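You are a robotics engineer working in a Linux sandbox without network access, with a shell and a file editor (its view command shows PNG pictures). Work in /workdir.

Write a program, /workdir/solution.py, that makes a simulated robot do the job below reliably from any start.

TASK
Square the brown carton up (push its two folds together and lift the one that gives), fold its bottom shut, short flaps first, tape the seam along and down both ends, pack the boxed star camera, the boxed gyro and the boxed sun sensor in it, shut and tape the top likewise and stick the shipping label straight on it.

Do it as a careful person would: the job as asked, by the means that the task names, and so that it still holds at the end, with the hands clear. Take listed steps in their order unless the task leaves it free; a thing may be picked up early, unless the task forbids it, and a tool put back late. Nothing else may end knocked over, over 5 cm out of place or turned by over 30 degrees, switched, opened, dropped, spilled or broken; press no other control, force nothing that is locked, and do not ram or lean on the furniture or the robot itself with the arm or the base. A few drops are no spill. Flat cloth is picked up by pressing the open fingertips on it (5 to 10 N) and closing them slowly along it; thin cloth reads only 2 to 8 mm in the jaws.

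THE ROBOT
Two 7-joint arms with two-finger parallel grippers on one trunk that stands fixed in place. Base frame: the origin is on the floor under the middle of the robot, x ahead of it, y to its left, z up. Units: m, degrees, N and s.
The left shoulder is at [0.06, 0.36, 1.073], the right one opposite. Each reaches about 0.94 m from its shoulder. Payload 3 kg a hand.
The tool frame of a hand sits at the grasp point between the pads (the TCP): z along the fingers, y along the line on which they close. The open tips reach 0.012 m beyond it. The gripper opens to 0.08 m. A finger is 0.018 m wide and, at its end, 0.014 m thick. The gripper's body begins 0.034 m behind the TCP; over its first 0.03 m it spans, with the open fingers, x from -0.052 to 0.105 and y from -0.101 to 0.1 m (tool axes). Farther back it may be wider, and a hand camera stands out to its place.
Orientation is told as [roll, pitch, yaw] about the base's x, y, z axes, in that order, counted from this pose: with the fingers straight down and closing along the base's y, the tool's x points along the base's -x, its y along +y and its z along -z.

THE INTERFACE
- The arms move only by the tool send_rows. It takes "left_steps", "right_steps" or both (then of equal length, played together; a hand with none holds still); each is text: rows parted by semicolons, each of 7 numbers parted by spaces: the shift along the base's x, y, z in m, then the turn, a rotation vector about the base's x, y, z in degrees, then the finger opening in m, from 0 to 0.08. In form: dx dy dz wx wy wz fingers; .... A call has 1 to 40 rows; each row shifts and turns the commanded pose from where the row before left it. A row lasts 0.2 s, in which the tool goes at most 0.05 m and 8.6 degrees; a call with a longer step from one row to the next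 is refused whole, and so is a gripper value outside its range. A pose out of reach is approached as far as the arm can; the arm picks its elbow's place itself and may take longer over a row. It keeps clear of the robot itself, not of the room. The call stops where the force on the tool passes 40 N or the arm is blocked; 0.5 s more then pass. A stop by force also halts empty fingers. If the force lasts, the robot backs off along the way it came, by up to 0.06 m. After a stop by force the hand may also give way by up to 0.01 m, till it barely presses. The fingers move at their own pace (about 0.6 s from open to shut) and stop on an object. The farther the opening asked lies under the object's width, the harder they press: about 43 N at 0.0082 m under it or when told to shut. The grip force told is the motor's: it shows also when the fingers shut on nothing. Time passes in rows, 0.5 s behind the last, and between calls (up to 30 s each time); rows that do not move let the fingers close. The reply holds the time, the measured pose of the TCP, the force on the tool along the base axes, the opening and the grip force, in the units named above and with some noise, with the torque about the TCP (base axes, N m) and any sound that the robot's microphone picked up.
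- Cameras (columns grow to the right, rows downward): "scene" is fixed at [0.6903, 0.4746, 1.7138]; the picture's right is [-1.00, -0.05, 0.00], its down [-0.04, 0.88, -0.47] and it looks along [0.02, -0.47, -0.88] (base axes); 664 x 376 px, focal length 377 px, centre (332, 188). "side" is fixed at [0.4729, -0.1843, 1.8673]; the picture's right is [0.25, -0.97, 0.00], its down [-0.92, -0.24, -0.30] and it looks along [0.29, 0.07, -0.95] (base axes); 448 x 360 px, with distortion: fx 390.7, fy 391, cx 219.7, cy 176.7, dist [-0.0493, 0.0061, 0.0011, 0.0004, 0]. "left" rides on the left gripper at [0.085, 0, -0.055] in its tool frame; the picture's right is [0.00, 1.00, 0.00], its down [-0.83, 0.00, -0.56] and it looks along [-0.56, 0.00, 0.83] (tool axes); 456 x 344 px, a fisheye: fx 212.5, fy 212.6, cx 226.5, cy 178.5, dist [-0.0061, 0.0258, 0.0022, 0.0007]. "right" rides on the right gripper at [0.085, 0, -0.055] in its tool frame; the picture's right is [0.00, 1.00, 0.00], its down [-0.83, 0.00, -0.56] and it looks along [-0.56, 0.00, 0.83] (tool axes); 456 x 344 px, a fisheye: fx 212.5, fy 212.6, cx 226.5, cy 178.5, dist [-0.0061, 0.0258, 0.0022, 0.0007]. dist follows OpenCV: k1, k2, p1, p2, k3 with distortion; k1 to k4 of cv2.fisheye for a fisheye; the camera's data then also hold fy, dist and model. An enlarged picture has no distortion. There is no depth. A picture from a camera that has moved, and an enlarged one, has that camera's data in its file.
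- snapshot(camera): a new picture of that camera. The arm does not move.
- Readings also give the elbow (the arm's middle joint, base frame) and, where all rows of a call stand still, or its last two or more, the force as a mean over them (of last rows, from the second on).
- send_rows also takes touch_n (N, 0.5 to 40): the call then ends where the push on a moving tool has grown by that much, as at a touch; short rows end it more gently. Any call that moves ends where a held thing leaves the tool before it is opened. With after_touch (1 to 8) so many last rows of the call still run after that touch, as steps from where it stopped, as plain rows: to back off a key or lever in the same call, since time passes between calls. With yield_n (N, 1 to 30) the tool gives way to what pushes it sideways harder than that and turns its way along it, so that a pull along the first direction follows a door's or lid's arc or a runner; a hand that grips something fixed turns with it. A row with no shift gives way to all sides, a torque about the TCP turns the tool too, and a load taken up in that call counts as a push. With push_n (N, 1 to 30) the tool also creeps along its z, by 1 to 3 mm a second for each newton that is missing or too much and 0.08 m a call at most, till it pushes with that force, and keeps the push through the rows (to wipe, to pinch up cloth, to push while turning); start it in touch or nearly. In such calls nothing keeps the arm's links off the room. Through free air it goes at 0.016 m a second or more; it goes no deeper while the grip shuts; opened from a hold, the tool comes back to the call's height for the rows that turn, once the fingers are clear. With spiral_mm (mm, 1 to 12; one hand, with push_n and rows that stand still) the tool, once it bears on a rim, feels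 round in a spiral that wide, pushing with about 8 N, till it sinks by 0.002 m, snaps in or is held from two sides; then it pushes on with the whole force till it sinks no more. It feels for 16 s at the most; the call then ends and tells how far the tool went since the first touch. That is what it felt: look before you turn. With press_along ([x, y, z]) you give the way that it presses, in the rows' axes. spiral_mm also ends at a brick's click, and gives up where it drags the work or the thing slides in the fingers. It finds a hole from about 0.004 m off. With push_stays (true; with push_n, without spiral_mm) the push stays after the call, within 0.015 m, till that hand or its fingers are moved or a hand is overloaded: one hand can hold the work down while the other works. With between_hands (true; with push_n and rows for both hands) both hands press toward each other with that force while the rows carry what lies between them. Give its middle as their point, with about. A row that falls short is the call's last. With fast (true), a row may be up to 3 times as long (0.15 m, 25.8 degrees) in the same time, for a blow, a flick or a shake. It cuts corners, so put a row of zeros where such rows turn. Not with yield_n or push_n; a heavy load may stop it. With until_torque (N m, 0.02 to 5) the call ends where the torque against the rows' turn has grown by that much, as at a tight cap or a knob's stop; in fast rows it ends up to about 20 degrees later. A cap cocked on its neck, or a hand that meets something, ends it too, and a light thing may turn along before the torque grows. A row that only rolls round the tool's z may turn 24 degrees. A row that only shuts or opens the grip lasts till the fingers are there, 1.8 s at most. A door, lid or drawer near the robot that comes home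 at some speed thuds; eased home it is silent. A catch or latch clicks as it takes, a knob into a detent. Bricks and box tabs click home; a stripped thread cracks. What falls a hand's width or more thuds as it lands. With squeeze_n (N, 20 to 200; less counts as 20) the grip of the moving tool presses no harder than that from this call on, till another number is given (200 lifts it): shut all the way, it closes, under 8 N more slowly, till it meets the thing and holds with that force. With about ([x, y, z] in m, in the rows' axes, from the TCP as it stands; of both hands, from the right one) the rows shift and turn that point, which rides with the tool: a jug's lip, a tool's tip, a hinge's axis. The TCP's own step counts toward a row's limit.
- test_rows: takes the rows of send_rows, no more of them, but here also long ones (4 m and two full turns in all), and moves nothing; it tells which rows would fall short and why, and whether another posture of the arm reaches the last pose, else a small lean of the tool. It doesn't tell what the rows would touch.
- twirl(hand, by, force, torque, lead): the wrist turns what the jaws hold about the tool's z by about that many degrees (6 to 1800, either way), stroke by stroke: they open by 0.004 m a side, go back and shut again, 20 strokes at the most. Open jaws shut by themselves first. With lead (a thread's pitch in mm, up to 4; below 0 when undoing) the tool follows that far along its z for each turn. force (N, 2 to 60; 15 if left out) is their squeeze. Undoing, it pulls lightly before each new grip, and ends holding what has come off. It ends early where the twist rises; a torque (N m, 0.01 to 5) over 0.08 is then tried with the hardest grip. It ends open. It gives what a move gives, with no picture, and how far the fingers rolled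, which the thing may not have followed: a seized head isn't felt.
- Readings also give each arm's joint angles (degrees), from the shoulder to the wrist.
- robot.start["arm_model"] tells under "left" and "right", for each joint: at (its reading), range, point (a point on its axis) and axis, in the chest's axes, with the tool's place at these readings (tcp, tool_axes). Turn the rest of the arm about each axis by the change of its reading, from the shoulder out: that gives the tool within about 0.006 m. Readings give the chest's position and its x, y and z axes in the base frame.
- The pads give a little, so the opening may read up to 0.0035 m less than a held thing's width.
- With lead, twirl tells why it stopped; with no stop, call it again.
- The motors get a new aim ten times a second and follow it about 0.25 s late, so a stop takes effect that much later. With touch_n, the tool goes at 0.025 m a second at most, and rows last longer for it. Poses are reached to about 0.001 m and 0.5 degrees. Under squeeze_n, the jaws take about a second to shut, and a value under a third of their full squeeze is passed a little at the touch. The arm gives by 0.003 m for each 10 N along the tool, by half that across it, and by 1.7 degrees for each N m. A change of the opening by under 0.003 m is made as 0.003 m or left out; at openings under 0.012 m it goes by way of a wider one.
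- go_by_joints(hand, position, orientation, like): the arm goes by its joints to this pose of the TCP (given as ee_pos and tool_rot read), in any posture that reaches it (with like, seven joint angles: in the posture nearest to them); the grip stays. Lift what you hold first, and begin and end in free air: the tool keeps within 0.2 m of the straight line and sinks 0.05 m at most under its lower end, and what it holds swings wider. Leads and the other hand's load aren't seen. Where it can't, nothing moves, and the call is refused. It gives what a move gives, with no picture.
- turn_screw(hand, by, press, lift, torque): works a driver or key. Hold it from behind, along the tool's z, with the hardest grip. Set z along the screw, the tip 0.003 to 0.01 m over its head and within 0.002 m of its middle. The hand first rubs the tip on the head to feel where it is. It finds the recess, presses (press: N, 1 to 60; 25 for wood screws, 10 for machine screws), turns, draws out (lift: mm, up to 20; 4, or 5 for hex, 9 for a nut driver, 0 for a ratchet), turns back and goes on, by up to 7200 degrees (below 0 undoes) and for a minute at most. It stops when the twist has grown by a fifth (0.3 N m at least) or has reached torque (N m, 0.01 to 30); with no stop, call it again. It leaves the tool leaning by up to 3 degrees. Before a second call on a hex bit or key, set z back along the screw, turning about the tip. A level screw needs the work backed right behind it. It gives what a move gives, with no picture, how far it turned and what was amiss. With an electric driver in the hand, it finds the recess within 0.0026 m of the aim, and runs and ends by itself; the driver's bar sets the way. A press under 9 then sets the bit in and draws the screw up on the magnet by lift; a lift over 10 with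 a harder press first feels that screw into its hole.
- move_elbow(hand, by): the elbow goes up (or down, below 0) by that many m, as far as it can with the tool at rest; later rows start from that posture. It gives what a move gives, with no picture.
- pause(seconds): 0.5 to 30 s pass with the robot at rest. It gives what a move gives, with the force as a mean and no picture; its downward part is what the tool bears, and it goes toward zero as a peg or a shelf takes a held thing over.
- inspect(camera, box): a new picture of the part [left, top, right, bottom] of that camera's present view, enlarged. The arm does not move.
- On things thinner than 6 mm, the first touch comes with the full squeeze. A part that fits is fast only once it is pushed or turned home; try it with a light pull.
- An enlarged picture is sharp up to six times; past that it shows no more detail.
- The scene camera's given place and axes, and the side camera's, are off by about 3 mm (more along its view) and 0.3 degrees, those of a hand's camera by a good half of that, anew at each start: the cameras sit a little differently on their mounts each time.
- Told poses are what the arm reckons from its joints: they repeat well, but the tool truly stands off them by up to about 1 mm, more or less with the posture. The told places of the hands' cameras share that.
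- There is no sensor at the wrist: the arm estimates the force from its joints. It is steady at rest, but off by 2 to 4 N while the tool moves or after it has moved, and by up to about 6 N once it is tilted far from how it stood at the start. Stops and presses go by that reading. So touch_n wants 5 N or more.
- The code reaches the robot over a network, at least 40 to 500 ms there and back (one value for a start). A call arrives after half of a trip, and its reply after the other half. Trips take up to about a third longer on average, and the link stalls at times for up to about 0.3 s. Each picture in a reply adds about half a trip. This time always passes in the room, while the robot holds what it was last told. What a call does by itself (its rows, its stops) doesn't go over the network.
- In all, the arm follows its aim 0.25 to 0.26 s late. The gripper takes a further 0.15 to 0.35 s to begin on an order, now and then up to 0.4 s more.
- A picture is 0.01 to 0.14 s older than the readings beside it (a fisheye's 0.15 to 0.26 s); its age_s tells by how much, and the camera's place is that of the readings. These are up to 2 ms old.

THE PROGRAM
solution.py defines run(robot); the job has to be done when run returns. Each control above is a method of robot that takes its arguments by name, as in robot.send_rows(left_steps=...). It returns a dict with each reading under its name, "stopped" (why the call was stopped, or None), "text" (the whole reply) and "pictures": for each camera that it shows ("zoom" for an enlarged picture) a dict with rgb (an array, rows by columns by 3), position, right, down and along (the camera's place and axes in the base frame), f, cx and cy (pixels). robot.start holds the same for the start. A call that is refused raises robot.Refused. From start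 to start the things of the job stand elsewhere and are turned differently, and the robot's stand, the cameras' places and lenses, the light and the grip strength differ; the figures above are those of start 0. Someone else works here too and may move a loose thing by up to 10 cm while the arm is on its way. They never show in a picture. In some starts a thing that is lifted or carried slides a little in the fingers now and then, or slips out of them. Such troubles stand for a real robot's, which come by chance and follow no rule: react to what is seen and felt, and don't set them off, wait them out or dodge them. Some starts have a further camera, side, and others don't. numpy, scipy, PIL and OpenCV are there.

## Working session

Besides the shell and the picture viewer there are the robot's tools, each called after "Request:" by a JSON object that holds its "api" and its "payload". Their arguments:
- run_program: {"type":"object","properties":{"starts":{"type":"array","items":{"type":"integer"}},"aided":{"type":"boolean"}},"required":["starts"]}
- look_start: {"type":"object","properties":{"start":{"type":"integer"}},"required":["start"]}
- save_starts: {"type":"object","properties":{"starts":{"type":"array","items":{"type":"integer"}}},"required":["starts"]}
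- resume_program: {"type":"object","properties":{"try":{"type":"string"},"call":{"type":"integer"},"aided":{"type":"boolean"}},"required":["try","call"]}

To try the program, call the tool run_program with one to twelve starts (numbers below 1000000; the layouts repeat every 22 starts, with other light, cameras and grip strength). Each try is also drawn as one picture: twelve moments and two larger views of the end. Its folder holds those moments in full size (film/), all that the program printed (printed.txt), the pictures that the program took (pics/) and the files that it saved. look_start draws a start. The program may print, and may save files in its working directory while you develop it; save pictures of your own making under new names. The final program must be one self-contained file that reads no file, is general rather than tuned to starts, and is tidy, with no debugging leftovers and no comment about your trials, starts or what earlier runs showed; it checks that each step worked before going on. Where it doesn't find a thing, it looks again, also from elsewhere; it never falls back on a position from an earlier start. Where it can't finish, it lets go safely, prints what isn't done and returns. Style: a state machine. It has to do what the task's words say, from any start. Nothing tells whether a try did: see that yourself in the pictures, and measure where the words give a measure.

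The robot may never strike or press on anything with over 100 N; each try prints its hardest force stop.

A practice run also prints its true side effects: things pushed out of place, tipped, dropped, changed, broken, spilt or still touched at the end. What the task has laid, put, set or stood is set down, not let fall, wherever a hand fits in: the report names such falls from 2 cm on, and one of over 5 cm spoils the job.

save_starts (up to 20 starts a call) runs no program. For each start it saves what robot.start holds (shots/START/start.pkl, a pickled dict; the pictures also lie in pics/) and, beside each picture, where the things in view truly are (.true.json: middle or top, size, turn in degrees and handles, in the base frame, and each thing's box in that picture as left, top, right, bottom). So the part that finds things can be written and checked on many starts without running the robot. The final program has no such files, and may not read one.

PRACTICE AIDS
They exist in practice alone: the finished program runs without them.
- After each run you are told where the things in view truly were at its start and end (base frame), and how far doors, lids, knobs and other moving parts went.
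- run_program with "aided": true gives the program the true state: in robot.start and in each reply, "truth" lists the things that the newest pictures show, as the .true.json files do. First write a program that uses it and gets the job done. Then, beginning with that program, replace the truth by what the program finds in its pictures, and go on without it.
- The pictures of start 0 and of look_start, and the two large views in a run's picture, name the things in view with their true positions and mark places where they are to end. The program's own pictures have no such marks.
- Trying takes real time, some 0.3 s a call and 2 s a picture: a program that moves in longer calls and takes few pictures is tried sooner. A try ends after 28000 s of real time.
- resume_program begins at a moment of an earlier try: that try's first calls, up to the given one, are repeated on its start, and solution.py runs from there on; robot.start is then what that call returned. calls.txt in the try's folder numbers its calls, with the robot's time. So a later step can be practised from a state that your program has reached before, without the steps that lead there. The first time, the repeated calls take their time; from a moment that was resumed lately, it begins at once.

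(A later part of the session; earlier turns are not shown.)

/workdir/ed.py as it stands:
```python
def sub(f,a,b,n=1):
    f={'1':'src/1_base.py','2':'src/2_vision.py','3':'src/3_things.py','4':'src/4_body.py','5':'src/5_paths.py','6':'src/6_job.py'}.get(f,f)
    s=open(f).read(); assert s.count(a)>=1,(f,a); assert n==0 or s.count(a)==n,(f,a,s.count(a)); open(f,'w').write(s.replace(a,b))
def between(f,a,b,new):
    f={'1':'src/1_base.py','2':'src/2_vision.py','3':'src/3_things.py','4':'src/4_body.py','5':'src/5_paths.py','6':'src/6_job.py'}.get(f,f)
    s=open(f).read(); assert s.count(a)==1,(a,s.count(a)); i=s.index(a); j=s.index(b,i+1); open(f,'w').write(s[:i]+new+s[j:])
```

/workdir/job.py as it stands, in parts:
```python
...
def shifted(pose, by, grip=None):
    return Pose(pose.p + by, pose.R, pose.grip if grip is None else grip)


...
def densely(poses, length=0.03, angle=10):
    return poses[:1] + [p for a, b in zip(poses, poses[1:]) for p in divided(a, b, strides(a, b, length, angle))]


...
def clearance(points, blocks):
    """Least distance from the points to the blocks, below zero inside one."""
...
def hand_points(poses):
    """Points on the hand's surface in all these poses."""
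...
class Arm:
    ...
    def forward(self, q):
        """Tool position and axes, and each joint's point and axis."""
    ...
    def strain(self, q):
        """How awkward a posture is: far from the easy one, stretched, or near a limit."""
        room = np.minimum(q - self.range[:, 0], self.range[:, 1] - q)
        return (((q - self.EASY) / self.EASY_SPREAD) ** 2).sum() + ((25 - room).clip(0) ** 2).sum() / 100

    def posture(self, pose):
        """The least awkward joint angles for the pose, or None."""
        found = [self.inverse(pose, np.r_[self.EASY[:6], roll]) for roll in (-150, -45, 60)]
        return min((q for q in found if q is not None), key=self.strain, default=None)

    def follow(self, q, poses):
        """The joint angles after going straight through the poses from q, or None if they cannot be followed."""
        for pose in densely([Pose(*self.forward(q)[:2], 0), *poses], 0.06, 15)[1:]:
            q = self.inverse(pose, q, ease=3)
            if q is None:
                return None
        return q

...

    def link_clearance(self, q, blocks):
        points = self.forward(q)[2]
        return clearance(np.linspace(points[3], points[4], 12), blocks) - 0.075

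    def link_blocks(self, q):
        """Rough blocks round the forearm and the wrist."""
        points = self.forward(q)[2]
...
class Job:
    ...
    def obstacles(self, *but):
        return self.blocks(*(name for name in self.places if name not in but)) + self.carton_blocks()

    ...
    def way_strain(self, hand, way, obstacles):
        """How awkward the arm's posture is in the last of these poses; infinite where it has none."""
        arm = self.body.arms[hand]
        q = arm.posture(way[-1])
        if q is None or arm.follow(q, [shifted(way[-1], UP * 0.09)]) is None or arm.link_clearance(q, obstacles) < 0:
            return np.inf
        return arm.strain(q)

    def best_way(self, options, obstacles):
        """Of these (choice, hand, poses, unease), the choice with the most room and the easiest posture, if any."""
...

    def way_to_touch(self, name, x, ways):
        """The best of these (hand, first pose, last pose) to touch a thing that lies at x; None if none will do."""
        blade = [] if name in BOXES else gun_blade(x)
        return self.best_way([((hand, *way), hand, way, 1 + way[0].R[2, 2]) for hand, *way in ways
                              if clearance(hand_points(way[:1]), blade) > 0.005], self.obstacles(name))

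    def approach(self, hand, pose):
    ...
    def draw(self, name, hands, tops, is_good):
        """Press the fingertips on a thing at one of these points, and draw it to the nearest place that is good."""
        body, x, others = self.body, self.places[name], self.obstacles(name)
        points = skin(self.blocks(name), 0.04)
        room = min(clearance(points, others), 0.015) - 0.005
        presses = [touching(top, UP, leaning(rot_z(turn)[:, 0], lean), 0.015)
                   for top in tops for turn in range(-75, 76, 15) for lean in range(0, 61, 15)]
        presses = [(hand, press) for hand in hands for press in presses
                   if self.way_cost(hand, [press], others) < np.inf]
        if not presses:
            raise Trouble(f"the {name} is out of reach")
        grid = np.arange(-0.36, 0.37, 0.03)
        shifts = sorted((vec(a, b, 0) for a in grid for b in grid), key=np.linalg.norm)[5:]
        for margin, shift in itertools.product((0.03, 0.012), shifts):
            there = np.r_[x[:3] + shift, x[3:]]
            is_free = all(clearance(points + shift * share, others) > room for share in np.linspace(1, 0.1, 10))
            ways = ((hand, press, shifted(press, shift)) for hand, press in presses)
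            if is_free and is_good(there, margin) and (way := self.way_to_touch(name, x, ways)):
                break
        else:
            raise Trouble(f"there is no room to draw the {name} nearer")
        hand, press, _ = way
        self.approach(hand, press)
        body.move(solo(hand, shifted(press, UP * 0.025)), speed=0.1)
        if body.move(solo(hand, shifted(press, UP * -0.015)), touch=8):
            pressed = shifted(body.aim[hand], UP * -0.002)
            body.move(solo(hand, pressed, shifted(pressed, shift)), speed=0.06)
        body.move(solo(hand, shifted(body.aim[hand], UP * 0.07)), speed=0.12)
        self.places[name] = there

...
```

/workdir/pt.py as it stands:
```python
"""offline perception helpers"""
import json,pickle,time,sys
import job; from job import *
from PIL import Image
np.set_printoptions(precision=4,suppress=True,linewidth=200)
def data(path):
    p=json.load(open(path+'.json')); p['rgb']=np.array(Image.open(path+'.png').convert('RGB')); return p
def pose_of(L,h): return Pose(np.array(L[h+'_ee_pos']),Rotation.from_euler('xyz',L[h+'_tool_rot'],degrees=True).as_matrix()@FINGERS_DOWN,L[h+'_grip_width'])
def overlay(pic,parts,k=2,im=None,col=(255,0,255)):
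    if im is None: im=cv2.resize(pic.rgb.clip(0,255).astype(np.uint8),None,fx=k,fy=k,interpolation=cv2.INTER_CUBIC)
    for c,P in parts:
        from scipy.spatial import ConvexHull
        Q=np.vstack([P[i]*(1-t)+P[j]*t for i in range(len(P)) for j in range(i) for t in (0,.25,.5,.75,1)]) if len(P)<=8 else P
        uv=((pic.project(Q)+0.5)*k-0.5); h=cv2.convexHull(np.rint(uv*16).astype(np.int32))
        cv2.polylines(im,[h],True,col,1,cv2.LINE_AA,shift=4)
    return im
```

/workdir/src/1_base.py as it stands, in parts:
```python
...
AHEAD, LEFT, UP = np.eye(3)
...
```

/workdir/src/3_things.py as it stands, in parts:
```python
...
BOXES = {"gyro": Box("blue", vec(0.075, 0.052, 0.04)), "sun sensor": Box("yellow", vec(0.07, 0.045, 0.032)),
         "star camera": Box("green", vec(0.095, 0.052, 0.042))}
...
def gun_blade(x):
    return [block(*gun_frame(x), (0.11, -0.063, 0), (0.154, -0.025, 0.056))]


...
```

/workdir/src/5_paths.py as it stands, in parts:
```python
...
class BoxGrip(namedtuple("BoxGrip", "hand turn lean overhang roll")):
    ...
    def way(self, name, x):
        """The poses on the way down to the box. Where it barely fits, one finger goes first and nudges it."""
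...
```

View /workdir/runs/077_start231/film/01_39s.png

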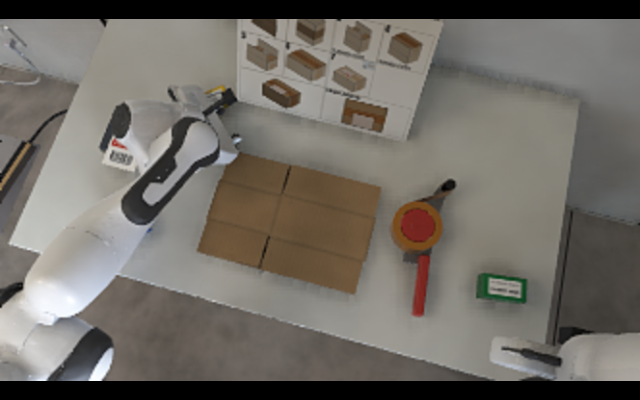

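```bash
cd /workdir; cat mock.py | head -120; cat mall.sh; cat mc.py | head -60; grep -n "stopped" runs/077_start239/log.txt | grep -v "as was asked" | cut -c1-250
```

```text
"""kinematic mock: runs the job with ideal perception, to find bugs and reach problems"""
from pt import *
from q1 import truth_places
import traceback
class Refused(Exception): pass
class Mock:
    Refused=Refused
    def __init__(s,n):
        s.start=pickle.load(open(f'shots/{n}/start.pkl','rb')); s.arm={h:Arm(s.start,h) for h in HANDS}
        s.q={h:np.array(s.start[h+'_joint angles'],float) for h in HANDS}; s.pose={h:pose_of(s.start,h) for h in HANDS}
        s.t=0; s.calls=0; s.joint=0; s.pics=0; s.job=None; s.worst={}; s.wq={}; s.minroom={}
    def reply(s,stopped=None):
        r=dict(stopped=stopped,text='',t=s.t); s.calls+=1
        for h in HANDS:
            p=s.pose[h]; r[h+'_ee_pos']=list(p.p); r[h+'_tool_rot']=list(Rotation.from_matrix(p.R@FINGERS_DOWN).as_euler('xyz',degrees=True))
            r[h+'_grip_width']=p.grip; r[h+'_joint angles']=list(s.q[h]); r[h+'_force']=[0,15*SIDE[h],0]
        return r
    def send_rows(s,touch_n=None,**k):
        n=0
        for h in HANDS:
            if h+'_steps' not in k: continue
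            rows=[list(map(float,r.split())) for r in k[h+'_steps'].split(';')]; n=len(rows); assert n<=40
            P=[]
            for r in rows:
                assert np.linalg.norm(r[:3])<=0.05 and np.linalg.norm(r[3:6])<=8.6 and 0<=r[6]<=0.08,r
                p=s.pose[h]; s.pose[h]=Pose(p.p+r[:3],Rotation.from_rotvec(r[3:6],degrees=True).as_matrix()@p.R,r[6]); P.append(s.pose[h])
                q=s.arm[h].inverse(s.pose[h],s.q[h],ease=1)
                if q is None: print('   !! short',s.job.state,h,s.pose[h].p,s.q[h].round()); q=s.arm[h].posture(s.pose[h]); q=s.q[h] if q is None else q
                s.q[h]=q; key=(s.job.state,h); st=s.arm[h].strain(q)
                if st>s.worst.get(key,0): s.worst[key]=st; s.wq[key]=q.round().astype(int).tolist()
            j=s.job; B=j.blocks(*[n for n in j.places if not(np.linalg.norm(j.places[n][:2]-s.pose[h].p[:2])<0.06)])
            c=clearance(j.body.swept(h,P[::2]),B)
            if VERB and c<0.005 and j.state!='take_label': print('   close',j.state,h,round(c,3),P[0].p,P[-1].p,[n for n in j.places if clearance(j.body.swept(h,P[::2]),j.blocks(n))<0.005])
            s.minroom[j.state]=min(s.minroom.get(j.state,1),c)
        s.t+=n*0.2+0.9
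        if touch_n and touch_n<10:
            return s.reply('the force changed by as much as was asked')
        return s.reply()
    def pause(s,seconds): s.t+=seconds; return s.reply()
    def go_by_joints(s,hand,position,orientation,like):
        p=Pose(np.array(position),Rotation.from_euler('xyz',orientation,degrees=True).as_matrix()@FINGERS_DOWN,s.pose[hand].grip)
        q=s.arm[hand].inverse(p,like,ease=0)
        if q is None: raise Refused('joints')
        path=np.array([s.arm[hand].forward(a)[0] for a in np.linspace(s.q[hand],q,20)]); d=path[-1]-path[0]; u=((path-path[0])@d/(d@d+1e-9)).clip(0,1)
        dev=np.linalg.norm(path-path[0]-np.outer(u,d),axis=1).max(); sink=min(path[0,2],path[-1,2])-path[:,2].min()
        if dev>0.15 or sink>0.035: print('   joints?',s.job.state,hand,s.q[hand].round(),'->',q.round(),round(dev,3),round(sink,3),'low',path[:,2].min().round(3))
        if VERB: print('   joints',s.job.state,hand,s.q[hand].round(),'->',q.round())
        s.q[hand]=q; s.pose[hand]=p; s.t+=4; s.joint+=1; return s.reply()
class MJob(Job):
    def gun_slip(s): s.body.robot.pics+=1; return np.zeros(3)
    def search(s,*names):
        s.look_from({hand: Pose(place, FINGERS_DOWN, OPEN) for hand, place in SURVEY_PLACES[0].items()})
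        s.places.update(s.P); s.carton=s.C; return [None,None]
    def still_there(s,n,p): return True
    def fit_carton(s,p,form,x,wide=False): return x
    def see_packed(s,n,p): return None
    def take(s,name,hand,way,pose,width):
        b=s.body; op=b.pose; b.pose=lambda h: op(h)._replace(grip=width); Job.take(s,name,hand,way,pose,width); del b.pose
        s.log.append(f'{name[:4]}:{hand[0]}{round(np.degrees(np.arcsin(pose.R[2,0])))}'+('L' if width>0.072 else '')+('R' if abs(way[-1].R[2,1])>0.1 else ''))
    def put_on_table(s,x,pose): s.log.append('(%.2f %.2f %d)'%tuple(x[:3])); Job.put_on_table(s,x,pose)
    def label_slip(s): return np.zeros(3)
    def check_laid(s): s.see_carton(("labelled", np.r_[s.carton[:8], LABEL_PLACE])); return "press_label"
def look(s,*h): s.robot.pics+=len(h); return [None]*len(h)
job.Outline=lambda *a: None
job.lies_at=lambda *a: True
EDGE={0:(.54,.66),5:(.54,.66),14:(.54,.66),19:(.54,.66),4:(.59,.61),17:(.44,.76)}
job.table_reach=lambda p,side,h: EDGE.get(n,(.64,.56))[0 if side>0 else 1]
job.fit=lambda p,shape,g,*a: Fit(np.array(g[0],float),1,1)
job.taped_shares=lambda *a: [1,1,1]
Body.look=look
VERB=len(sys.argv)==2
LEAF={0:(1.077,-.098,-11),1:(1.03,-.025,6),2:(1.01,.065,-16),3:(1.009,.11,-5),4:(1.038,.091,-11),5:(1.026,.047,-17),6:(1.087,.038,-2),7:(1.044,.109,0),8:(1.069,-.045,1),9:(1.003,-.006,-5),10:(1.091,.058,4),11:(1.09,.04,-1),12:(1.03,.08,-2),16:(1.066,-.049,-10),18:(1.057,.053,-8),20:(1.1,.027,-8),21:(1.096,-.034,1)}
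for n in map(int,sys.argv[1:]):
    r=Mock(n); j=MJob(r); r.job=j; j.P=truth_places(n); j.C=j.P.pop('lying'); j.log=[]
    j.P['tape gun']=j.P.pop('gun'); j.P['label feeder']=j.P.pop('feeder'); j.P['leaflet']=vec(*LEAF.get(n,(1.1,0,0)))
    t0=time.time()
    while j.state!='done':
        st=j.state; t1=time.time(); j.step()
        if VERB: print(st,round(r.t),'cpu',round(time.time()-t1,1),{h[0]:(round(float(r.worst.get((st,h),0)),1),r.wq.get((st,h)) if r.worst.get((st,h),0)>4 else '') for h in HANDS},round(r.minroom.get(st,1),3))
    print(n,'last',st,'y',round(j.work_y,2),round(j.tape_y,2),round(j.upend_y,2),'t',round(r.t),'cpu',round(time.time()-t0),' '.join(j.log),{k:round(v*1000) for k,v in r.minroom.items() if v<0.008})
./build.sh; (python3 mock.py 0 1 2 3 4 5 6 7 8 9 10 > m1.txt 2>&1 &  python3 mock.py 11 12 13 14 15 16 17 18 19 20 21 > m2.txt 2>&1; wait); cat m1.txt m2.txt | cut -c1-330
"""Monte Carlo of the fallen gun's recovery plan"""
import sys,glob,re,io,contextlib
args=sys.argv[1:]; sys.argv=['x']
exec(open('mock.py').read().split('VERB=len')[0]); VERB=False
import devjob
def states(state):
    out=[]
    for f in sorted(glob.glob('runs/062*/log.txt')+glob.glob('runs/056*/log.txt')+glob.glob('runs/067*/log.txt')):
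        seen=set()
        for m in re.finditer(r'STATE %s call (\d+)'%state,open(f).read()):
            p=f[:-7]+f'state_{m[1]}.pkl'; j=pickle.load(open(p,'rb'))[1]
            if j.form not in seen and not j.fallen: out.append(p); seen.add(j.form)
    return out
S=states('tape')
def trial(seed,verbose=False,x=None,path=None):
    rng=np.random.default_rng(seed); path=path or S[rng.integers(len(S))]; n=int(re.search(r'start(\d+)',path)[1])%22
    real=pickle.load(open(path,'rb'))[1]; r=Mock(n); j=MJob(r); r.job=j; body=j.body; j.__dict__.update(real.__dict__); j.body=body; j.log=[]
    j.places={k:(np.r_[v,0,0] if k in BOXES and len(v)==5 else v) for k,v in j.places.items()}; j.gun_home=j.gun_places()[0]
    while x is None:
        x=vec(rng.normal(0.8,0.07),rng.normal(-0.28,0.08),rng.uniform(-180,180),rng.choice(4,p=(.35,.3,.2,.15)))
        pts=skin(gun_blocks(x))
        if clearance(pts,j.obstacles('tape gun'))<0.002 or x[0]<0.6 or x[1]<0.05-j.edges['right']: x=None
    x0=x.copy(); j.places['tape gun']=x; j.fallen={'tape gun'}; j.interrupted='tape'; j.state='set_right'
    op=body.pose; body.pose=lambda h: op(h)._replace(grip=0.023) if op(h).grip==0 else op(h)
    j.examine=lambda name: j.places[name]; steps=[]; out=io.StringIO()
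    with contextlib.redirect_stdout(out):
        try:
            for i in range(8):
                j.set_right(); steps.append(j.places['tape gun'].round(2).tolist())
                if not j.fallen: break
            res='ok' if not j.fallen else 'loop'
        except (Trouble,Refused) as e: res=str(e)
    if 'short' in out.getvalue(): res+=' SHORT'
    if verbose: print(out.getvalue())
    return res,path[5:],x0.round(3).tolist(),steps,j
if __name__=='__main__' and args:
    C=Counter()
    for seed in range(int(args[0]),int(args[1])):
        t=time.time(); res,path,x0,steps,j=trial(seed); C[res,x0[3]]+=1
        if res!='ok': print(seed,res,path,j.form,x0,steps[:-1] if res=='loop' else steps,round(time.time()-t),flush=True)
    print(sorted(C.items()))
122: TEXT stopped in row 5 (left hand): the force on the tool passed its limit at 40 N (the readings are from after the stop); the commanded pose is now the measured one
459: TEXT heard: thud / stopped in row 5 (right hand): the held thing left the tool; the commanded pose is now the measured one
460:pack: stopped in row 5 (right hand): the held thing left the tool; the commanded pose is now the measured one
524: TEXT stopped in row 6 (right hand): the held thing left the tool; the commanded pose is now the measured one
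525:pack: stopped in row 6 (right hand): the held thing left the tool; the commanded pose is now the measured one
678: TEXT stopped in row 10 (right hand): the held thing left the tool; the commanded pose is now the measured one
681:tape: stopped in row 10 (right hand): the held thing left the tool; the commanded pose is now the measured one
```

```bash
cd /workdir; sed -n 100,135p runs/077_start239/log.txt | grep -v "^ truth" | cut -c1-250; grep -n "def fold_short_flaps" -A32 src/6_job.py
```

```text
 [55 111s] set_down:1587 send | R [ 0.7033 -0.4137 0.7689] F[1 2 1] g0.05/0 q[ -9 43 4 103 -5 34 -2]
 [56 112s] put_on_table:1596 send | R [ 0.7029 -0.4135 0.8585] F[1 1 0] g0.05/0 q[ -9 32 5 106 -4 42 -2]
STATE make_room call 56 t=112 wall=141
STATE square_up call 56 t=112 wall=141
 [57 117s] travel:1469 send | L [0.741 0.1136 0.8983] F[ 1 0 -2] g0.0399/0 q[ 18 46 9 76 -31 67 -63] | R [ 0.6596 -0.274 0.8996] F[0 1 1] g0.0399/0 q[ 2 28 13 106 -30 60 -46]
 [58 117s] square_up:1806 snap left
 [59 117s] square_up:1806 snap right
    find flat: [  0.7155  -0.0083 -11.8125   2.    ] fits [(0.97, 0.43)] truth: 
 [60 120s] square_up:1811 send | L [0.7417 0.1125 0.7698] F[-1 2 -1] g0.0399/0 q[ 19 59 7 72 -33 58 -59] | R [ 0.6587 -0.2762 0.7711] F[2 0 0] g0.0399/0 q[ 4 42 9 104 -36 50 -40]
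 [61 122s] square_up:1812 send | L [0.7398 0.1045 0.7584] F[-1 3 0] g0.0399/0 q[ 20 61 7 71 -33 58 -58] | R [ 0.6609 -0.2683 0.7594] F[ 1 -3 2] g0.0399/0 q[ 5 44 9 102 -36 50 -40]
 [62 127s] square_up:1813 send | L [0.6605 0.1447 0.7533] F[ 0 0 -1] g0.0399/0 q[ -5 47 24 106 -16 28 -65] | R [ 0.6595 -0.2523 0.7574] F[2 1 0] g0.0399/0 q[ -3 42 15 108 -34 37 -53]
 [63 129s] square_up:1814 send | L [0.662 0.1397 0.7534] F[-3 20 1] g0.0403/0 q[ -4 47 23 106 -16 29 -64] | R [ 0.6601 -0.2482 0.7575] F[ 2 -16 3] g0.0399/0 q[ -2 42 15 108 -34 38 -52]
 [64 138s] square_up:1817 send | L [0.6606 0.135 0.9003] F[-1 1 -2] g0.0399/0 q[-36 42 54 114 2 32 -83] | R [ 0.6597 -0.0712 0.9121] F[ 1 -1 2] g0.0399/0 q[ 8 34 23 95 -24 58 -49]
 [65 140s] square_up:1817 send | L [0.6604 0.1272 0.9211] F[-1 4 -2] g0.0399/1 q[-37 41 57 114 3 34 -82] | R [ 0.66 -0.0549 0.9129] F[ 3 -2 5] g0.0399/0 q[ 6 35 25 96 -20 54 -50]
 [66 142s] square_up:1818 send | L [0.6626 0.1425 0.8866] F[2 2 0] g0.0399/0 q[-36 44 54 114 2 32 -85] | R [ 0.6603 -0.0765 0.9098] F[ 1 -1 2] g0.0399/1 q[ 8 35 22 95 -24 59 -48]
 TEXT stopped in row 5 (left hand): the force on the tool passed its limit at 40 N (the readings are from after the stop); the commanded pose is now the measured one
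 [67 149s] square_up:1818 send | L [0.6598 0.1605 0.7708] F[0 1 0] g0.0399/0 q[-27 53 41 111 -5 23 -85] | R [ 0.6603 -0.147 0.9086] F[0 1 1] g0.0399/0 q[ 9 32 18 99 -31 63 -48]
 [68 150s] square_up:1819 send | L [0.66 0.1864 0.8109] F[ 0 0 -2] g0.0399/0 q[-32 48 45 114 -3 27 -86] | R [ 0.6602 -0.1722 0.9482] F[0 2 0] g0.0399/0 q[ 6 27 18 100 -29 65 -52]
STATE check_squared call 68 t=150 wall=185
 [69 153s] look_from:1473 send | L [0.574 0.2328 1.1391] F[ 0 0 -1] g0.0801/0 q[-46 -15 53 119 22 67 -70] | R [ 0.5742 -0.1929 1.1394] F[1 1 1] g0.0801/0 q[ -4 -7 19 118 11 64 -58]
 [70 156s] look_from:1475 go_b | L [0.574 0.2328 1.1395] F[0 1 0] g0.0801/0 q[ 6 -9 5 120 9 64 -61]
 [71 156s] look_from:1476 snap left
 [72 156s] look_from:1476 snap right
    find lying: [ 0.6613  0.0244  0.     75.5   ] fits [(0.96, 0.91)] truth: 
STATE tip_over call 72 t=156 wall=194
 [73 161s] travel:1469 send | L [0.6597 0.1726 0.9177] F[ 1 2 -1] g0.0301/0 q[ 5 21 8 122 97 36 -178] | R [ 0.6606 -0.1611 0.918 ] F[0 2 0] g0.0297/0 q[ -7 22 22 121 95 30 -178]
456:    def fold_short_flaps(self):
457-        body, step = self.body, partial(short_flap_step, *self.rim())
458-        self.travel(both_shifted(step(0, 0.045, 30, 0.04), up=0.07))
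459-        overbent = (105, 0.045, 25), (120, 0.045, 17), (135, 0.044, 10), (150, 0.042, 3), (166, 0.04, 0)
460-        down = [step(angle, 0.045, 30) for angle in range(60, 91, 15)] + [step(*stage) for stage in overbent]
461-        body.move([step(0, 0.045, 30, 0.02)] + [step(angle, 0.045, 30) for angle in range(0, 60, 15)], speed=0.08)
462-        body.move(down, speed=0.06, dwell=20)
463-        body.move(down[::-1], speed=0.08)
464-        body.move([both_shifted(body.aim, up=0.1, outward=0.1)])
465-        self.carton[4:6] = 90
466-        self.see_carton()
467-        if min(self.carton[4:6]) < 60:
468-            raise Trouble("a short flap has sprung back")
469-        return "turn_for_taping"
470-
471-    def drag(self, hand, short, to):
472-        """Pinch a flap and draw the carton to another place and turn."""
473-        body, x = self.body, self.carton
474-        angle, grip = (x[4], 0.04) if short else (np.clip(x[7], -15, 5), OPEN)
475-        way = [flap_pinch(placed(at, RIM[self.form])[0], at[2], short, angle, 0.0) for at in np.linspace(x[:3], to, 9)]
476-        self.travel({OTHER[hand]: self.parked(OTHER[hand])})
477-        self.travel({hand: shifted(way[0], way[0].R[:, 2] * -0.06, grip)})
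478-        body.move(solo(hand, gripping(way[0], grip)), speed=0.1)
479-        body.set_grip(hand, 0.0)
480-        body.move(solo(hand, *way), speed=0.1)
481-        body.set_grip(hand, grip)
482-        body.move(solo(hand, shifted(way[-1], way[-1].R[:, 2] * -0.06, grip)))
483-        self.see_carton((self.form, (*to, *x[3:])))
484-        if np.linalg.norm(self.carton[:2] - to[:2]) > 0.015 or abs(self.carton[2] - to[2]) > 4:
485-            raise Trouble("the carton has not followed the hand")
486-
487-    def turn_for_taping(self):
488-        self.drag("right", False, vec(TAPE_X, self.tape_y, TAPE_TURN))
```

```bash
cd /workdir; grep -n "def square_up" -A28 src/6_job.py; grep -n "def squaring\|def square" -A50 src/5_paths.py | head -90; grep -h "passed its limit" -B1 runs/0[67]*/log.txt | grep "^ \[" | awk '{print $3}' | sed 's/:.*//' | sort | uniq -c; grep "passed its limit" -B1 runs/0[67]*/log.txt | grep "square_up" | cut -c1-230
```

```text
396:    def square_up(self):
397-        body, before = self.body, self.carton
398-
399-        def from_now(stages):
400-            return [stage._replace(opening=max(stage.opening, before[3])) for stage in stages]
401-
402-        sliding, opening = from_now(SLIDING), from_now(OPENING)
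403-        self.travel(both_shifted(squaring_step(before, self.work_y, sliding[0]), up=0.14))
404-        x = self.fit_carton(body.look(*HANDS), self.form, before)
405-        if x is None or moved(before, x):
406-            return "survey" if self.form == "flat" else "check_squared"
407-        x = self.carton = (before + x) / 2
408-        steps = [squaring_step(x, self.work_y, stage) for stage in sliding]
409-        body.move([both_shifted(steps[0], up=0.012)], speed=0.15)
410-        body.move(steps[:2], speed=0.025)
411-        body.move(squaring_steps(x, self.work_y, sliding[1:5]), speed=0.1)
412-        body.move(steps[5:], speed=0.02, dwell=1)
413-        if self.form == "flat" and body.force("left")[1] - body.force("right")[1] < 12:
414-            raise Trouble("the hands do not feel the carton's folds")
415-        body.move(squaring_steps(x, self.work_y, opening), speed=0.06, dwell=5)
416-        body.persist(squaring_steps(x, self.work_y, EASING), speed=0.08)
417-        body.move([both_shifted(body.aim, up=0.04, outward=0.025)])
418-        return "check_squared"
419-
420-    def check_squared(self):
421-        self.see_carton(("lying", (WORK_X, self.work_y, 0, 78)), ("lying", (WORK_X, self.work_y, 0, 25)),
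422-                        ("lying", self.carton))
423-        if self.carton[3] < 8:
424-            self.form, self.carton[3] = "flat", 2
45:def squaring_step(x, work_y, stage):
46-    """The hands on the two folds of the carton that lay at x: it slides, opens, and rolls over its right edge."""
47-    origin, M = placed(x[:3] + (vec(WORK_X, work_y, 0) - x[:3]) * stage.slid)
48-    left = M[:, 1]
49-    edge = origin + left * (0.1 * sin(stage.roll) ** 2 - HALF_LENGTH) + UP * (CARD + stage.lift)
50-    low = edge + 2 * HALF_LENGTH * (left * cos(stage.roll) + UP * sin(stage.roll))
51-    rise = stage.opening - stage.roll
52-    high = edge + 2 * HALF_WIDTH * (UP * sin(rise) - left * cos(rise)) + UP * CARD
53-    push = unit(high - low) * stage.squeeze
54-    return {"left": back_at(low + push, leaning(left, -stage.left_tilt), 0.04),
55-            "right": back_at(high - push, leaning(-left, stage.right_tilt), 0.04, 0.004)}
56-
57-
58:def squaring_steps(x, work_y, stages, parts=4):
59-    return [squaring_step(x, work_y, Squaring(*between))
60-            for a, b in zip(stages, stages[1:]) for between in np.linspace(a, b, parts + 1)[1:]]
61-
62-
63-Tipping = namedtuple("Tipping", "half start end turn roll height")
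64-
65-
66-def tipping(form, x, work_y):
67-    """How both hands, pressing on two walls, turn the carton that is in this form a quarter away from the robot."""
68-    if form == "lying":
69-        ring = tube_ring(x)
70-        return Tipping(HALF_LENGTH + CARD, ring.mean(0), vec(WORK_X, work_y, TABLE + 0.1255), x[2], 35, TABLE + 0.16)
71-    if form == "bottom":
72-        return Tipping(HALF_WIDTH + CARD, placed(x, TABLE + 0.126)[0], vec(WORK_X + 0.01, work_y, TABLE + 0.1135),
73-                       x[2] - 90, 30, TABLE + 0.185)
74-    origin, M = placed(x, TABLE + 0.1135)
75-    return Tipping(HALF_WIDTH + CARD, origin - M[:, 0] * 0.025, vec(WORK_X + 0.01, work_y, TABLE + 0.079), x[2], 35,
76-                   TABLE + 0.175)
77-
78-
79-def tipping_step(tip, share, gap, height=None, lift=0.0):
80-    middle = tip.start + (tip.end - tip.start) * share
81-    middle[2] = (height or middle[2]) + lift
82-    M = rot_z(tip.turn * (1 - share)) @ rot_y(90 * share - tip.roll)
83-    return {hand: back_at(middle + M[:, 1] * side * (tip.half + gap), M @ leaning(LEFT * side, -45), 0.03)
84-            for hand, side in SIDE.items()}
85-
86-
87-def short_flap_step(rim, M, angle, radius, tilt, gap=0.0):
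88-    """Each hand's inner finger on the outside of a short flap that leans in by the angle."""
89-    step = {}
90-    for hand, side in SIDE.items():
91-        out = M[:, 1] * side
92-        normal = out * cos(angle) + UP * sin(angle)
93-        point = rim + out * HALF_LENGTH + (UP * cos(angle) - out * sin(angle)) * radius + normal * (CARD + gap)
94-        step[hand] = touching(point, normal, axes_from(-UP * cos(tilt) - out * sin(tilt), M[:, 1]), OPEN, -side)
95-    return step
96-
97-
98-def long_flap_step(rim, M, angle, radius, tilt, gap=0.0, inside=False):
99-    """Each hand's fingertips on the outside or the inside of a long flap that leans in by the angle."""
100-    step = {}
101-    for hand, side in SIDE.items():
102-        out = M[:, 0] * side
103-        normal = (out * cos(angle) + UP * sin(angle)) * (-1 if inside else 1)
104-        point = rim + UP * 0.004 + out * HALF_WIDTH + (UP * cos(angle) - out * sin(angle)) * radius
105-        point += normal * (gap if inside else gap + CARD)
106-        step[hand] = touching(point, normal, leaning(out, -tilt), 0.06 if inside else OPEN)
107-    return step
108-
--
292:def squaring_room(work_y):
293-    """Points that the hands and the carton pass close over the table while it is squared up at this place."""
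294-    x = vec(WORK_X, work_y, 0, 2)
295-    return np.vstack([low_points(squaring_steps(x, work_y, SLIDING[2:] + OPENING + EASING, 1)), skin(tube_blocks(x)),
296-                      tipping_room("lying", x + (0, 0, 0, 80))])
297-
298-
299-def upending_room(upend_y):
300-    return tipping_room("on end", vec(WORK_X, upend_y, 0))
301-
302-
303-def turning_room(x):
304-    return np.vstack([placed(x)[0] + CIRCLE * radius + UP * 0.03 for radius in (0.03, 0.06, 0.09, 0.12, 0.145)])
305-
306-
307-def sliding_room(x, work_y):
308-    carton = [tube_blocks(x + (vec(WORK_X, work_y, 0, x[3]) - x) * share)[0] for share in (0, 0.5)]
309-    return np.vstack([low_points(squaring_steps(x, work_y, SLIDING[:3], 3) + [squaring_step(x, work_y, SLIDING[0])]),
310-                      skin(carton)])
      3 square_up
runs/067_start29/log.txt- [38 69s] square_up:1716 send | L [0.66 0.1428 0.8686] F[3 4 3] g0.0398 q[-34 44 51 114 -2 30 -81] | R [ 0.6601 -0.0934 0.9141] F[ 1 -3 2] g0.0398 q[ 18 33 11 95 -21 61 -51]
runs/067_start29/log.txt:square_up: stopped in row 37 (right hand): the force on the tool passed its limit at 40 N (the readings are from after the stop); the commanded pose is now the measured one
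runs/073_start110/log.txt- [53 100s] square_up:1736 send | L [0.661 0.1405 0.887 ] F[ 0 2 -1] g0.0398/0 q[-37 45 55 114 -1 32 -83] | R [ 0.6599 -0.0747 0.9095] F[1 0 2] g0.04/0 q[ 12 34 18 96 -21 58 -50]
runs/077_start239/log.txt- [66 142s] square_up:1818 send | L [0.6626 0.1425 0.8866] F[2 2 0] g0.0399/0 q[-36 44 54 114 2 32 -85] | R [ 0.6603 -0.0765 0.9098] F[ 1 -1 2] g0.0399/1 q[ 8 35 22 95 -24 59 -48]
```

```bash
cd /workdir; sed -n 22,45p src/5_paths.py; tail -5 runs/077_start239/printed.txt | cut -c1-300; grep -n "def persist" -A16 src/4_body.py; for r in runs/077*; do grep "square_up:1817" $r/log.txt | tail -1 | cut -c1-220; done
```

```text
def touching(point, normal, R, grip, finger=0):
    """Pose in which the fingertips, or only the one on the given side, touch a face at this point."""
    tip = point + normal * (0.009 * abs(normal @ R[:, 0]) + 0.007 * abs(finger * normal @ R[:, 1]))
    return Pose(tip - R @ vec(0, finger * (grip / 2 + 0.007), 0.012), R, grip)


def back_at(point, R, grip, depth=0.012):
    """Pose with the fingers' side that faces away from the camera at the point."""
    return Pose(point - R @ vec(-0.009, 0, depth), R, grip)


Squaring = namedtuple("Squaring", "opening roll left_tilt right_tilt squeeze lift slid")
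SLIDING = [Squaring(2, 0, -22, 22, -0.008, 0, 0), Squaring(2, 0, -22, 22, 0.002, 0, 0),
           Squaring(2, 0, -22, 22, 0.002, 0, 1), Squaring(2, 0, -22, 22, -0.004, 0, 1),
           Squaring(2, 0, 10, 10, -0.004, 0, 1), Squaring(2, 0, 10, 10, 0.01, 0, 1)]
OPENING = [Squaring(*stage, 1) for stage in (
    (2, 0, 10, 10, 0.01, 0), (10, 0, 10, 10, 0.01, 0), (30, 0, 10, 15, 0.005, 0), (55, 2, 14, 20, 0.002, 0),
    (90, 15, 28, 20, 0, 0.005), (115, 32, 33, 13, 0, 0.01), (134, 48, 36, 3, 0, 0.01))]
EASING = OPENING[-1:] + [Squaring(*stage, 1) for stage in (
    (115, 30, 35, 13, 0, 0.003), (100, 14, 36, 20, 0, 0), (90, 8, 33, 20, 0, 0), (85, 8, 30, 20, -0.02, 0))]


def squaring_step(x, work_y, stage):
last state finish t=1149
pack: stopped in row 5 (right hand): the held thing left the tool; the commanded pose is now the measured one
pack: stopped in row 6 (right hand): the held thing left the tool; the commanded pose is now the measured one
tape: stopped in row 10 (right hand): the held thing left the tool; the commanded pose is now the measured one
LABEL [ 0.6478 -0.029  69.3125  4.2812 90.     90.     90.375  91.3125 -0.0333  0.0139  0.0938] truth: 
77:    def persist(self, steps, **how):
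78-        """A move that must not be left half way: after one knock, it goes on slowly from where the hands are."""
79-        try:
80-            self.move(steps, **how)
81-        except Knock:
82-            distances = [sum(np.linalg.norm(step[hand].p - self.aim[hand].p) for hand in step) for step in steps]
83-            self.move(steps[np.argmin(distances):], speed=0.03)
84-
85-    def holds(self, hand):
86-        return len(self.load[hand]) > 0
87-
88-    def send(self, paths, touch, squeeze):
89-        def row(hand, a, b):
90-            grip = 0 if self.holds(hand) else b.grip
91-            return " ".join(f"{v:.5f}" for v in (*(b.p - a.p), *rot_vector(b.R @ a.R.T), grip))
92-
93-        rows = {hand + "_steps": "; ".join(map(partial(row, hand), path, path[1:])) for hand, path in paths.items()}
 [26 56s] square_up:1817 send | L [0.6597 0.1267 0.9205] F[ 0 -1 -1] g0.0399/0 q[-39 44 59 114 -2 33 -80] | R [ 0.6609 -0.0533 0.9126] F[ 0 -3 4] g0.0399/0 q[ 14 33 16 96 -14 53 -54]
 [39 65s] square_up:1817 send | L [0.6598 0.1277 0.9222] F[1 2 0] g0.04/0 q[-39 42 58 114 1 34 -81] | R [ 0.6609 -0.0538 0.9125] F[-2 -1 3] g0.0398/0 q[ 18 33 11 96 -10 54 -56]
 [46 93s] square_up:1817 send | L [0.6602 0.1272 0.9217] F[2 4 0] g0.0395/0 q[-35 39 54 114 8 34 -86] | R [ 0.6607 -0.054 0.9125] F[ 2 -1 2] g0.0398/0 q[ 13 34 17 96 -14 54 -54]
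 [44 75s] square_up:1817 send | L [0.6599 0.1273 0.9218] F[ 1 3 -3] g0.0399/0 q[-40 44 60 114 -3 34 -78] | R [ 0.6601 -0.0538 0.9116] F[-1 -2 -1] g0.0399/0 q[ 11 34 19 96 -16 54 -53]
 [52 102s] square_up:1817 send | L [0.6589 0.1273 0.9211] F[ 0 1 -4] g0.0398/0 q[-38 41 57 114 3 33 -82] | R [ 0.6601 -0.0533 0.9133] F[ 1 -1 4] g0.04/0 q[ 18 33 11 96 -10 53 -56]
 [59 101s] square_up:1817 send | L [0.6602 0.1269 0.922 ] F[-2 1 -2] g0.04/0 q[-31 36 50 114 15 35 -90] | R [ 0.6599 -0.0542 0.9128] F[-1 -2 6] g0.0398/0 q[ 10 34 20 96 -16 54 -53]
 [38 71s] square_up:1817 send | L [0.6604 0.1267 0.9218] F[2 1 0] g0.0399/1 q[-39 43 58 114 0 34 -81] | R [ 0.6606 -0.0538 0.9128] F[ 1 -2 2] g0.0399/0 q[ 14 33 15 96 -13 54 -55]
 [41 83s] square_up:1817 send | L [0.6601 0.128 0.9216] F[-3 0 -4] g0.0398/0 q[-36 40 56 114 5 34 -84] | R [ 0.6606 -0.0536 0.9133] F[-1 -3 2] g0.0399/0 q[ 11 34 19 96 -16 54 -53]
 [39 74s] square_up:1817 send | L [0.6606 0.1276 0.9217] F[ 1 2 -2] g0.0399/0 q[-48 58 70 113 -30 38 -61] | R [ 0.6598 -0.0539 0.9117] F[ 1 -3 4] g0.0399/0 q[ 11 34 20 96 -17 54 -52]
 [65 140s] square_up:1817 send | L [0.6604 0.1272 0.9211] F[-1 4 -2] g0.0399/1 q[-37 41 57 114 3 34 -82] | R [ 0.66 -0.0549 0.9129] F[ 3 -2 5] g0.0399/0 q[ 6 35 25 96 -20 54 -50]
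 [46 106s] square_up:1817 send | L [0.6603 0.1273 0.9213] F[-1 2 -1] g0.04/0 q[-33 38 52 114 11 34 -88] | R [ 0.6605 -0.0537 0.9116] F[1 0 2] g0.04/0 q[ 12 34 18 96 -15 54 -54]
 [45 80s] square_up:1817 send | L [0.6605 0.1274 0.9218] F[-2 3 2] g0.0396/0 q[-37 41 57 114 4 34 -83] | R [ 0.661 -0.0526 0.9134] F[ 0 -4 4] g0.0399/0 q[ 12 34 18 96 -15 54 -53]
```

```bash
cd /workdir; cat > e.py <<'E'
from ed import *
sub('1','''    def link_clearance(self, q, blocks):
        points = self.forward(q)[2]
        return clearance(np.linspace(points[3], points[4], 12), blocks) - 0.075
''','''    def link_clearance(self, q, blocks):
        """Least room between the blocks and the forearm, with the housing at the side of the wrist."""
        points, axes = self.forward(q)[2:]
        housing = np.linspace(points[5], points[5] + axes[5] * 0.08, 3)
        return min(clearance(np.linspace(points[3], points[4], 12), blocks) - 0.075, clearance(housing, blocks) - 0.055)
''')
sub('6','''        """How awkward the arm's posture is in the last of these poses; infinite where it has none."""
        arm = self.body.arms[hand]
        q = arm.posture(way[-1])
        if q is None or arm.follow(q, [shifted(way[-1], UP * 0.09)]) is None or arm.link_clearance(q, obstacles) < 0:
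            return np.inf
        return arm.strain(q)
''','''        """How awkward the arm's posture is in the last of these poses; infinite where it has none, or no room."""
        arm = self.body.arms[hand]
        q = arm.posture(way[-1])
        if q is None or arm.follow(q, [shifted(way[-1], UP * 0.09)]) is None:
            return np.inf
        ends = q, arm.follow(q, way[::-1])
        if any(end is None or arm.link_clearance(end, obstacles) < 0 for end in ends):
            return np.inf
        return arm.strain(q)
''')
sub('6','''    def way_to_touch(self, name, x, ways):
        """The best of these (hand, first pose, last pose) to touch a thing that lies at x; None if none will do."""
        blade = [] if name in BOXES else gun_blade(x)
        return self.best_way([((hand, *way), hand, way, 1 + way[0].R[2, 2]) for hand, *way in ways
                              if clearance(hand_points(way[:1]), blade) > 0.005], self.obstacles(name))
''','''    def way_to_touch(self, name, x, ways, berth=0.0):
        """The best of these (hand, first pose, last pose) to touch a thing that lies at x; None if none will do."""
        blade = [] if name in BOXES else gun_blade(x)
        others = [other._replace(half=other.half + berth) for other in self.obstacles(name)]
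        return self.best_way([((hand, *way), hand, densely(way, 0.05), 1 + way[0].R[2, 2]) for hand, *way in ways
                              if clearance(hand_points(way[:1]), blade) > 0.005], others)
''')
sub('6','''        for margin, shift in itertools.product((0.03, 0.012), shifts):''','''        for (margin, berth), shift in itertools.product(((0.03, 0.012), (0.012, 0.0)), shifts):''')
sub('6','''(way := self.way_to_touch(name, x, ways)):''','''(way := self.way_to_touch(name, x, ways, berth)):''')
E
python3 e.py; grep -n "def way" -B1 -A8 src/5_paths.py src/3_things.py; time bash mall.sh | grep -v "joints?" | cut -c1-200
```

```text
src/5_paths.py-166-
src/5_paths.py:167:    def way(self, name, x):
src/5_paths.py-168-        """The poses on the way down to the box. Where it barely fits, one finger goes first and nudges it."""
src/5_paths.py-169-        pose = self.pose(name, x)
src/5_paths.py-170-        if pose.grip - self.width(name, x) > 0.008:
src/5_paths.py-171-            return [shifted(pose, box_blocks(name, x)[0].R[:, 2] * 0.045), pose]
src/5_paths.py-172-        across = pose.R[:, 1]
src/5_paths.py-173-        first = shifted(rolled(pose, 11), UP * 0.018 - across * 0.003)
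src/5_paths.py-174-        return [shifted(first, UP * 0.03 - across * 0.005), shifted(first, across * -0.005),
src/5_paths.py-175-                shifted(first, across * 0.005), shifted(pose, UP * 0.01 + across * 0.005),
0 last finish y 0.02 -0.03 0.02 t 730 cpu 7 gyro:l0 (0.62 0.39 0) sun :l0 (0.74 0.50 270) tape:r0 (0.77 -0.36 0) tape:r0 (0.77 -0.36 0) gyro:l28 sun :l28 star:r12 tape:r0 (0.76 -0.35 -7) {'take_label'
1 last finish y 0.02 0.0 0.02 t 688 cpu 6 tape:r0 (0.80 -0.32 0) tape:r0 (0.80 -0.32 0) gyro:l28 sun :l28 star:r12 tape:r0 (0.70 -0.21 4) {'take_label': 2}
2 last finish y 0.02 -0.03 0.02 t 694 cpu 7 star:r-10 (0.70 -0.52 45) tape:r0 (0.80 -0.32 0) tape:r0 (0.80 -0.32 0) gyro:l28 sun :l28 star:r12 tape:r0 (0.76 -0.26 8) {'take_label': 2}
3 last finish y 0.02 0.0 0.02 t 701 cpu 7 star:r0 (0.66 -0.44 225) tape:r0 (0.80 -0.32 0) tape:r0 (0.80 -0.32 0) gyro:l28 sun :l28 star:r12 tape:r0 (0.81 -0.23 2) {'take_label': 2}
4 last finish y 0.02 -0.03 0.02 t 704 cpu 7 gyro:l0R (0.58 0.54 135) tape:r0 (0.71 -0.35 0) tape:r0 (0.71 -0.35 0) gyro:l28 sun :l28 star:r12 tape:r0 (0.71 -0.31 8) {'take_label': 2}
5 last finish y 0.02 -0.03 0.02 t 713 cpu 8 gyro:l0R (0.58 0.36 180) sun :l10 (0.58 0.50 225) tape:r0 (0.80 -0.36 0) tape:r0 (0.80 -0.36 0) gyro:l28 sun :l28 star:r12 tape:r0 (0.72 -0.36 6) {'take_lab
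6 last finish y 0.02 -0.02 0.02 t 720 cpu 7 sun :l40 (0.62 0.48 45) tape:r0 (0.80 -0.45 5) tape:r0 (0.80 -0.45 5) gyro:l28 sun :l28 star:r12 tape:r0 (0.75 -0.25 5) {'take_label': 2}
7 last finish y 0.02 -0.03 0.02 t 701 cpu 8 gyro:l-10L (0.70 0.45 225) tape:r0 (0.80 -0.32 0) tape:r0 (0.80 -0.32 0) gyro:l28 sun :l28 star:r12 tape:r0 (0.80 -0.24 27) {'take_label': 2}
8 last finish y 0.02 -0.03 0.02 t 699 cpu 7 sun :l0 (0.74 0.55 0) tape:r0 (0.80 -0.32 0) tape:r0 (0.80 -0.32 0) gyro:l28 sun :l28 star:r12 tape:r0 (0.74 -0.25 16) {'take_label': 2}
9 last finish y 0.02 0.01 0.02 t 745 cpu 8 gyro:l0 (0.62 0.38 45) sun :l-20 (0.66 0.52 180) tape:r0 (0.80 -0.49 0) star:r0 (0.58 -0.41 0) tape:r0 (0.80 -0.49 0) gyro:l28 sun :l28 star:r12 tape:r0 (0.7
10 last finish y 0.02 0.01 0.02 t 696 cpu 7 star:r0 (0.70 -0.52 45) tape:r0 (0.80 -0.32 0) tape:r0 (0.80 -0.32 0) gyro:l28 sun :l28 star:r12 tape:r0 (0.78 -0.21 5) {'square_up': 8, 'take_label': 2}
11 last finish y 0.02 -0.02 0.02 t 729 cpu 7 gyro:l0R (0.62 0.38 315) sun :l40 (0.74 0.59 0) tape:r0 (0.80 -0.32 0) tape:r0 (0.80 -0.32 0) gyro:l28 sun :l28 star:r12 tape:r0 (0.75 -0.25 5) {'take_labe
12 last finish y 0.02 -0.03 0.02 t 702 cpu 7 gyro:l0 (0.70 0.38 270) tape:r0 (0.80 -0.32 0) tape:r0 (0.80 -0.32 0) gyro:l28 sun :l28 star:r12 tape:r0 (0.73 -0.26 5) {'take_label': 2}
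13 last finish y 0.02 -0.03 0.02 t 713 cpu 8 gyro:l0R (0.70 0.45 315) sun :l0 (0.58 0.38 225) tape:r0 (0.80 -0.32 0) tape:r0 (0.80 -0.32 0) gyro:l28 sun :l28 star:r12 tape:r0 (0.78 -0.27 12) {'take_la
14 last finish y -0.05 -0.03 -0.05 t 717 cpu 8 gyro:l-10 (0.58 0.29 180) sun :r-20 (0.58 -0.45 180) tape:r0 (0.80 -0.38 -10) tape:r0 (0.80 -0.38 -10) gyro:l28 sun :r28 star:r12 tape:r0 (0.76 -0.34 -10
15 last finish y 0.02 -0.03 0.02 t 702 cpu 7 gyro:l0 (0.62 0.38 135) sun :l20 (0.70 0.52 180) tape:r0 (0.84 -0.34 -12) gyro:l28 sun :l28 star:r12 tape:r0 (0.84 -0.34 -12) {'take_label': 2}
16 last finish y 0.02 -0.01 0.02 t 715 cpu 8 gyro:l0 (0.70 0.48 0) star:r0 (0.70 -0.52 225) tape:r0 (0.80 -0.32 0) tape:r0 (0.80 -0.32 0) gyro:l28 sun :l28 star:r12 tape:r0 (0.75 -0.24 10) {'take_labe
17 last finish y 0.02 -0.03 0.02 t 730 cpu 7 gyro:r40L (0.58 -0.45 45) sun :l0 (0.74 0.36 270) tape:r0 (0.87 -0.46 -10) gyro:r28 sun :l28 star:r12 tape:r0 (0.87 -0.46 -10) {'take_label': 2}
18 last finish y 0.02 -0.03 0.02 t 700 cpu 7 star:r0 (0.70 -0.52 315) tape:r0 (0.80 -0.32 0) tape:r0 (0.80 -0.32 0) gyro:l28 sun :l28 star:r12 tape:r0 (0.74 -0.27 4) {'take_label': 2}
19 last finish y 0.02 -0.03 0.02 t 742 cpu 8 gyro:l0 (0.70 0.39 0) sun :l0R (0.58 0.50 90) star:r-30 (0.78 -0.59 0) tape:r0 (0.77 -0.38 -4) tape:r0 (0.77 -0.38 -4) gyro:l28 sun :l28 star:r12 tape:r0 (
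20 last finish y 0.02 0.01 0.02 t 733 cpu 7 gyro:l40 (0.58 0.59 135) tape:r0 (0.80 -0.32 0) tape:r0 (0.80 -0.32 0) gyro:l28 sun :l28 star:r12 tape:r0 (0.77 -0.21 12) {'take_label': 2}
21 last finish y 0.02 -0.02 0.02 t 718 cpu 7 sun :l40 (0.78 0.59 135) tape:r0 (0.80 -0.32 0) tape:r0 (0.80 -0.32 0) gyro:l28 sun :l28 star:r12 tape:r0 (0.80 -0.23 20) {'take_label': 2}
real	1m20.912s
user	2m37.314s
sys	0m0.460s
```

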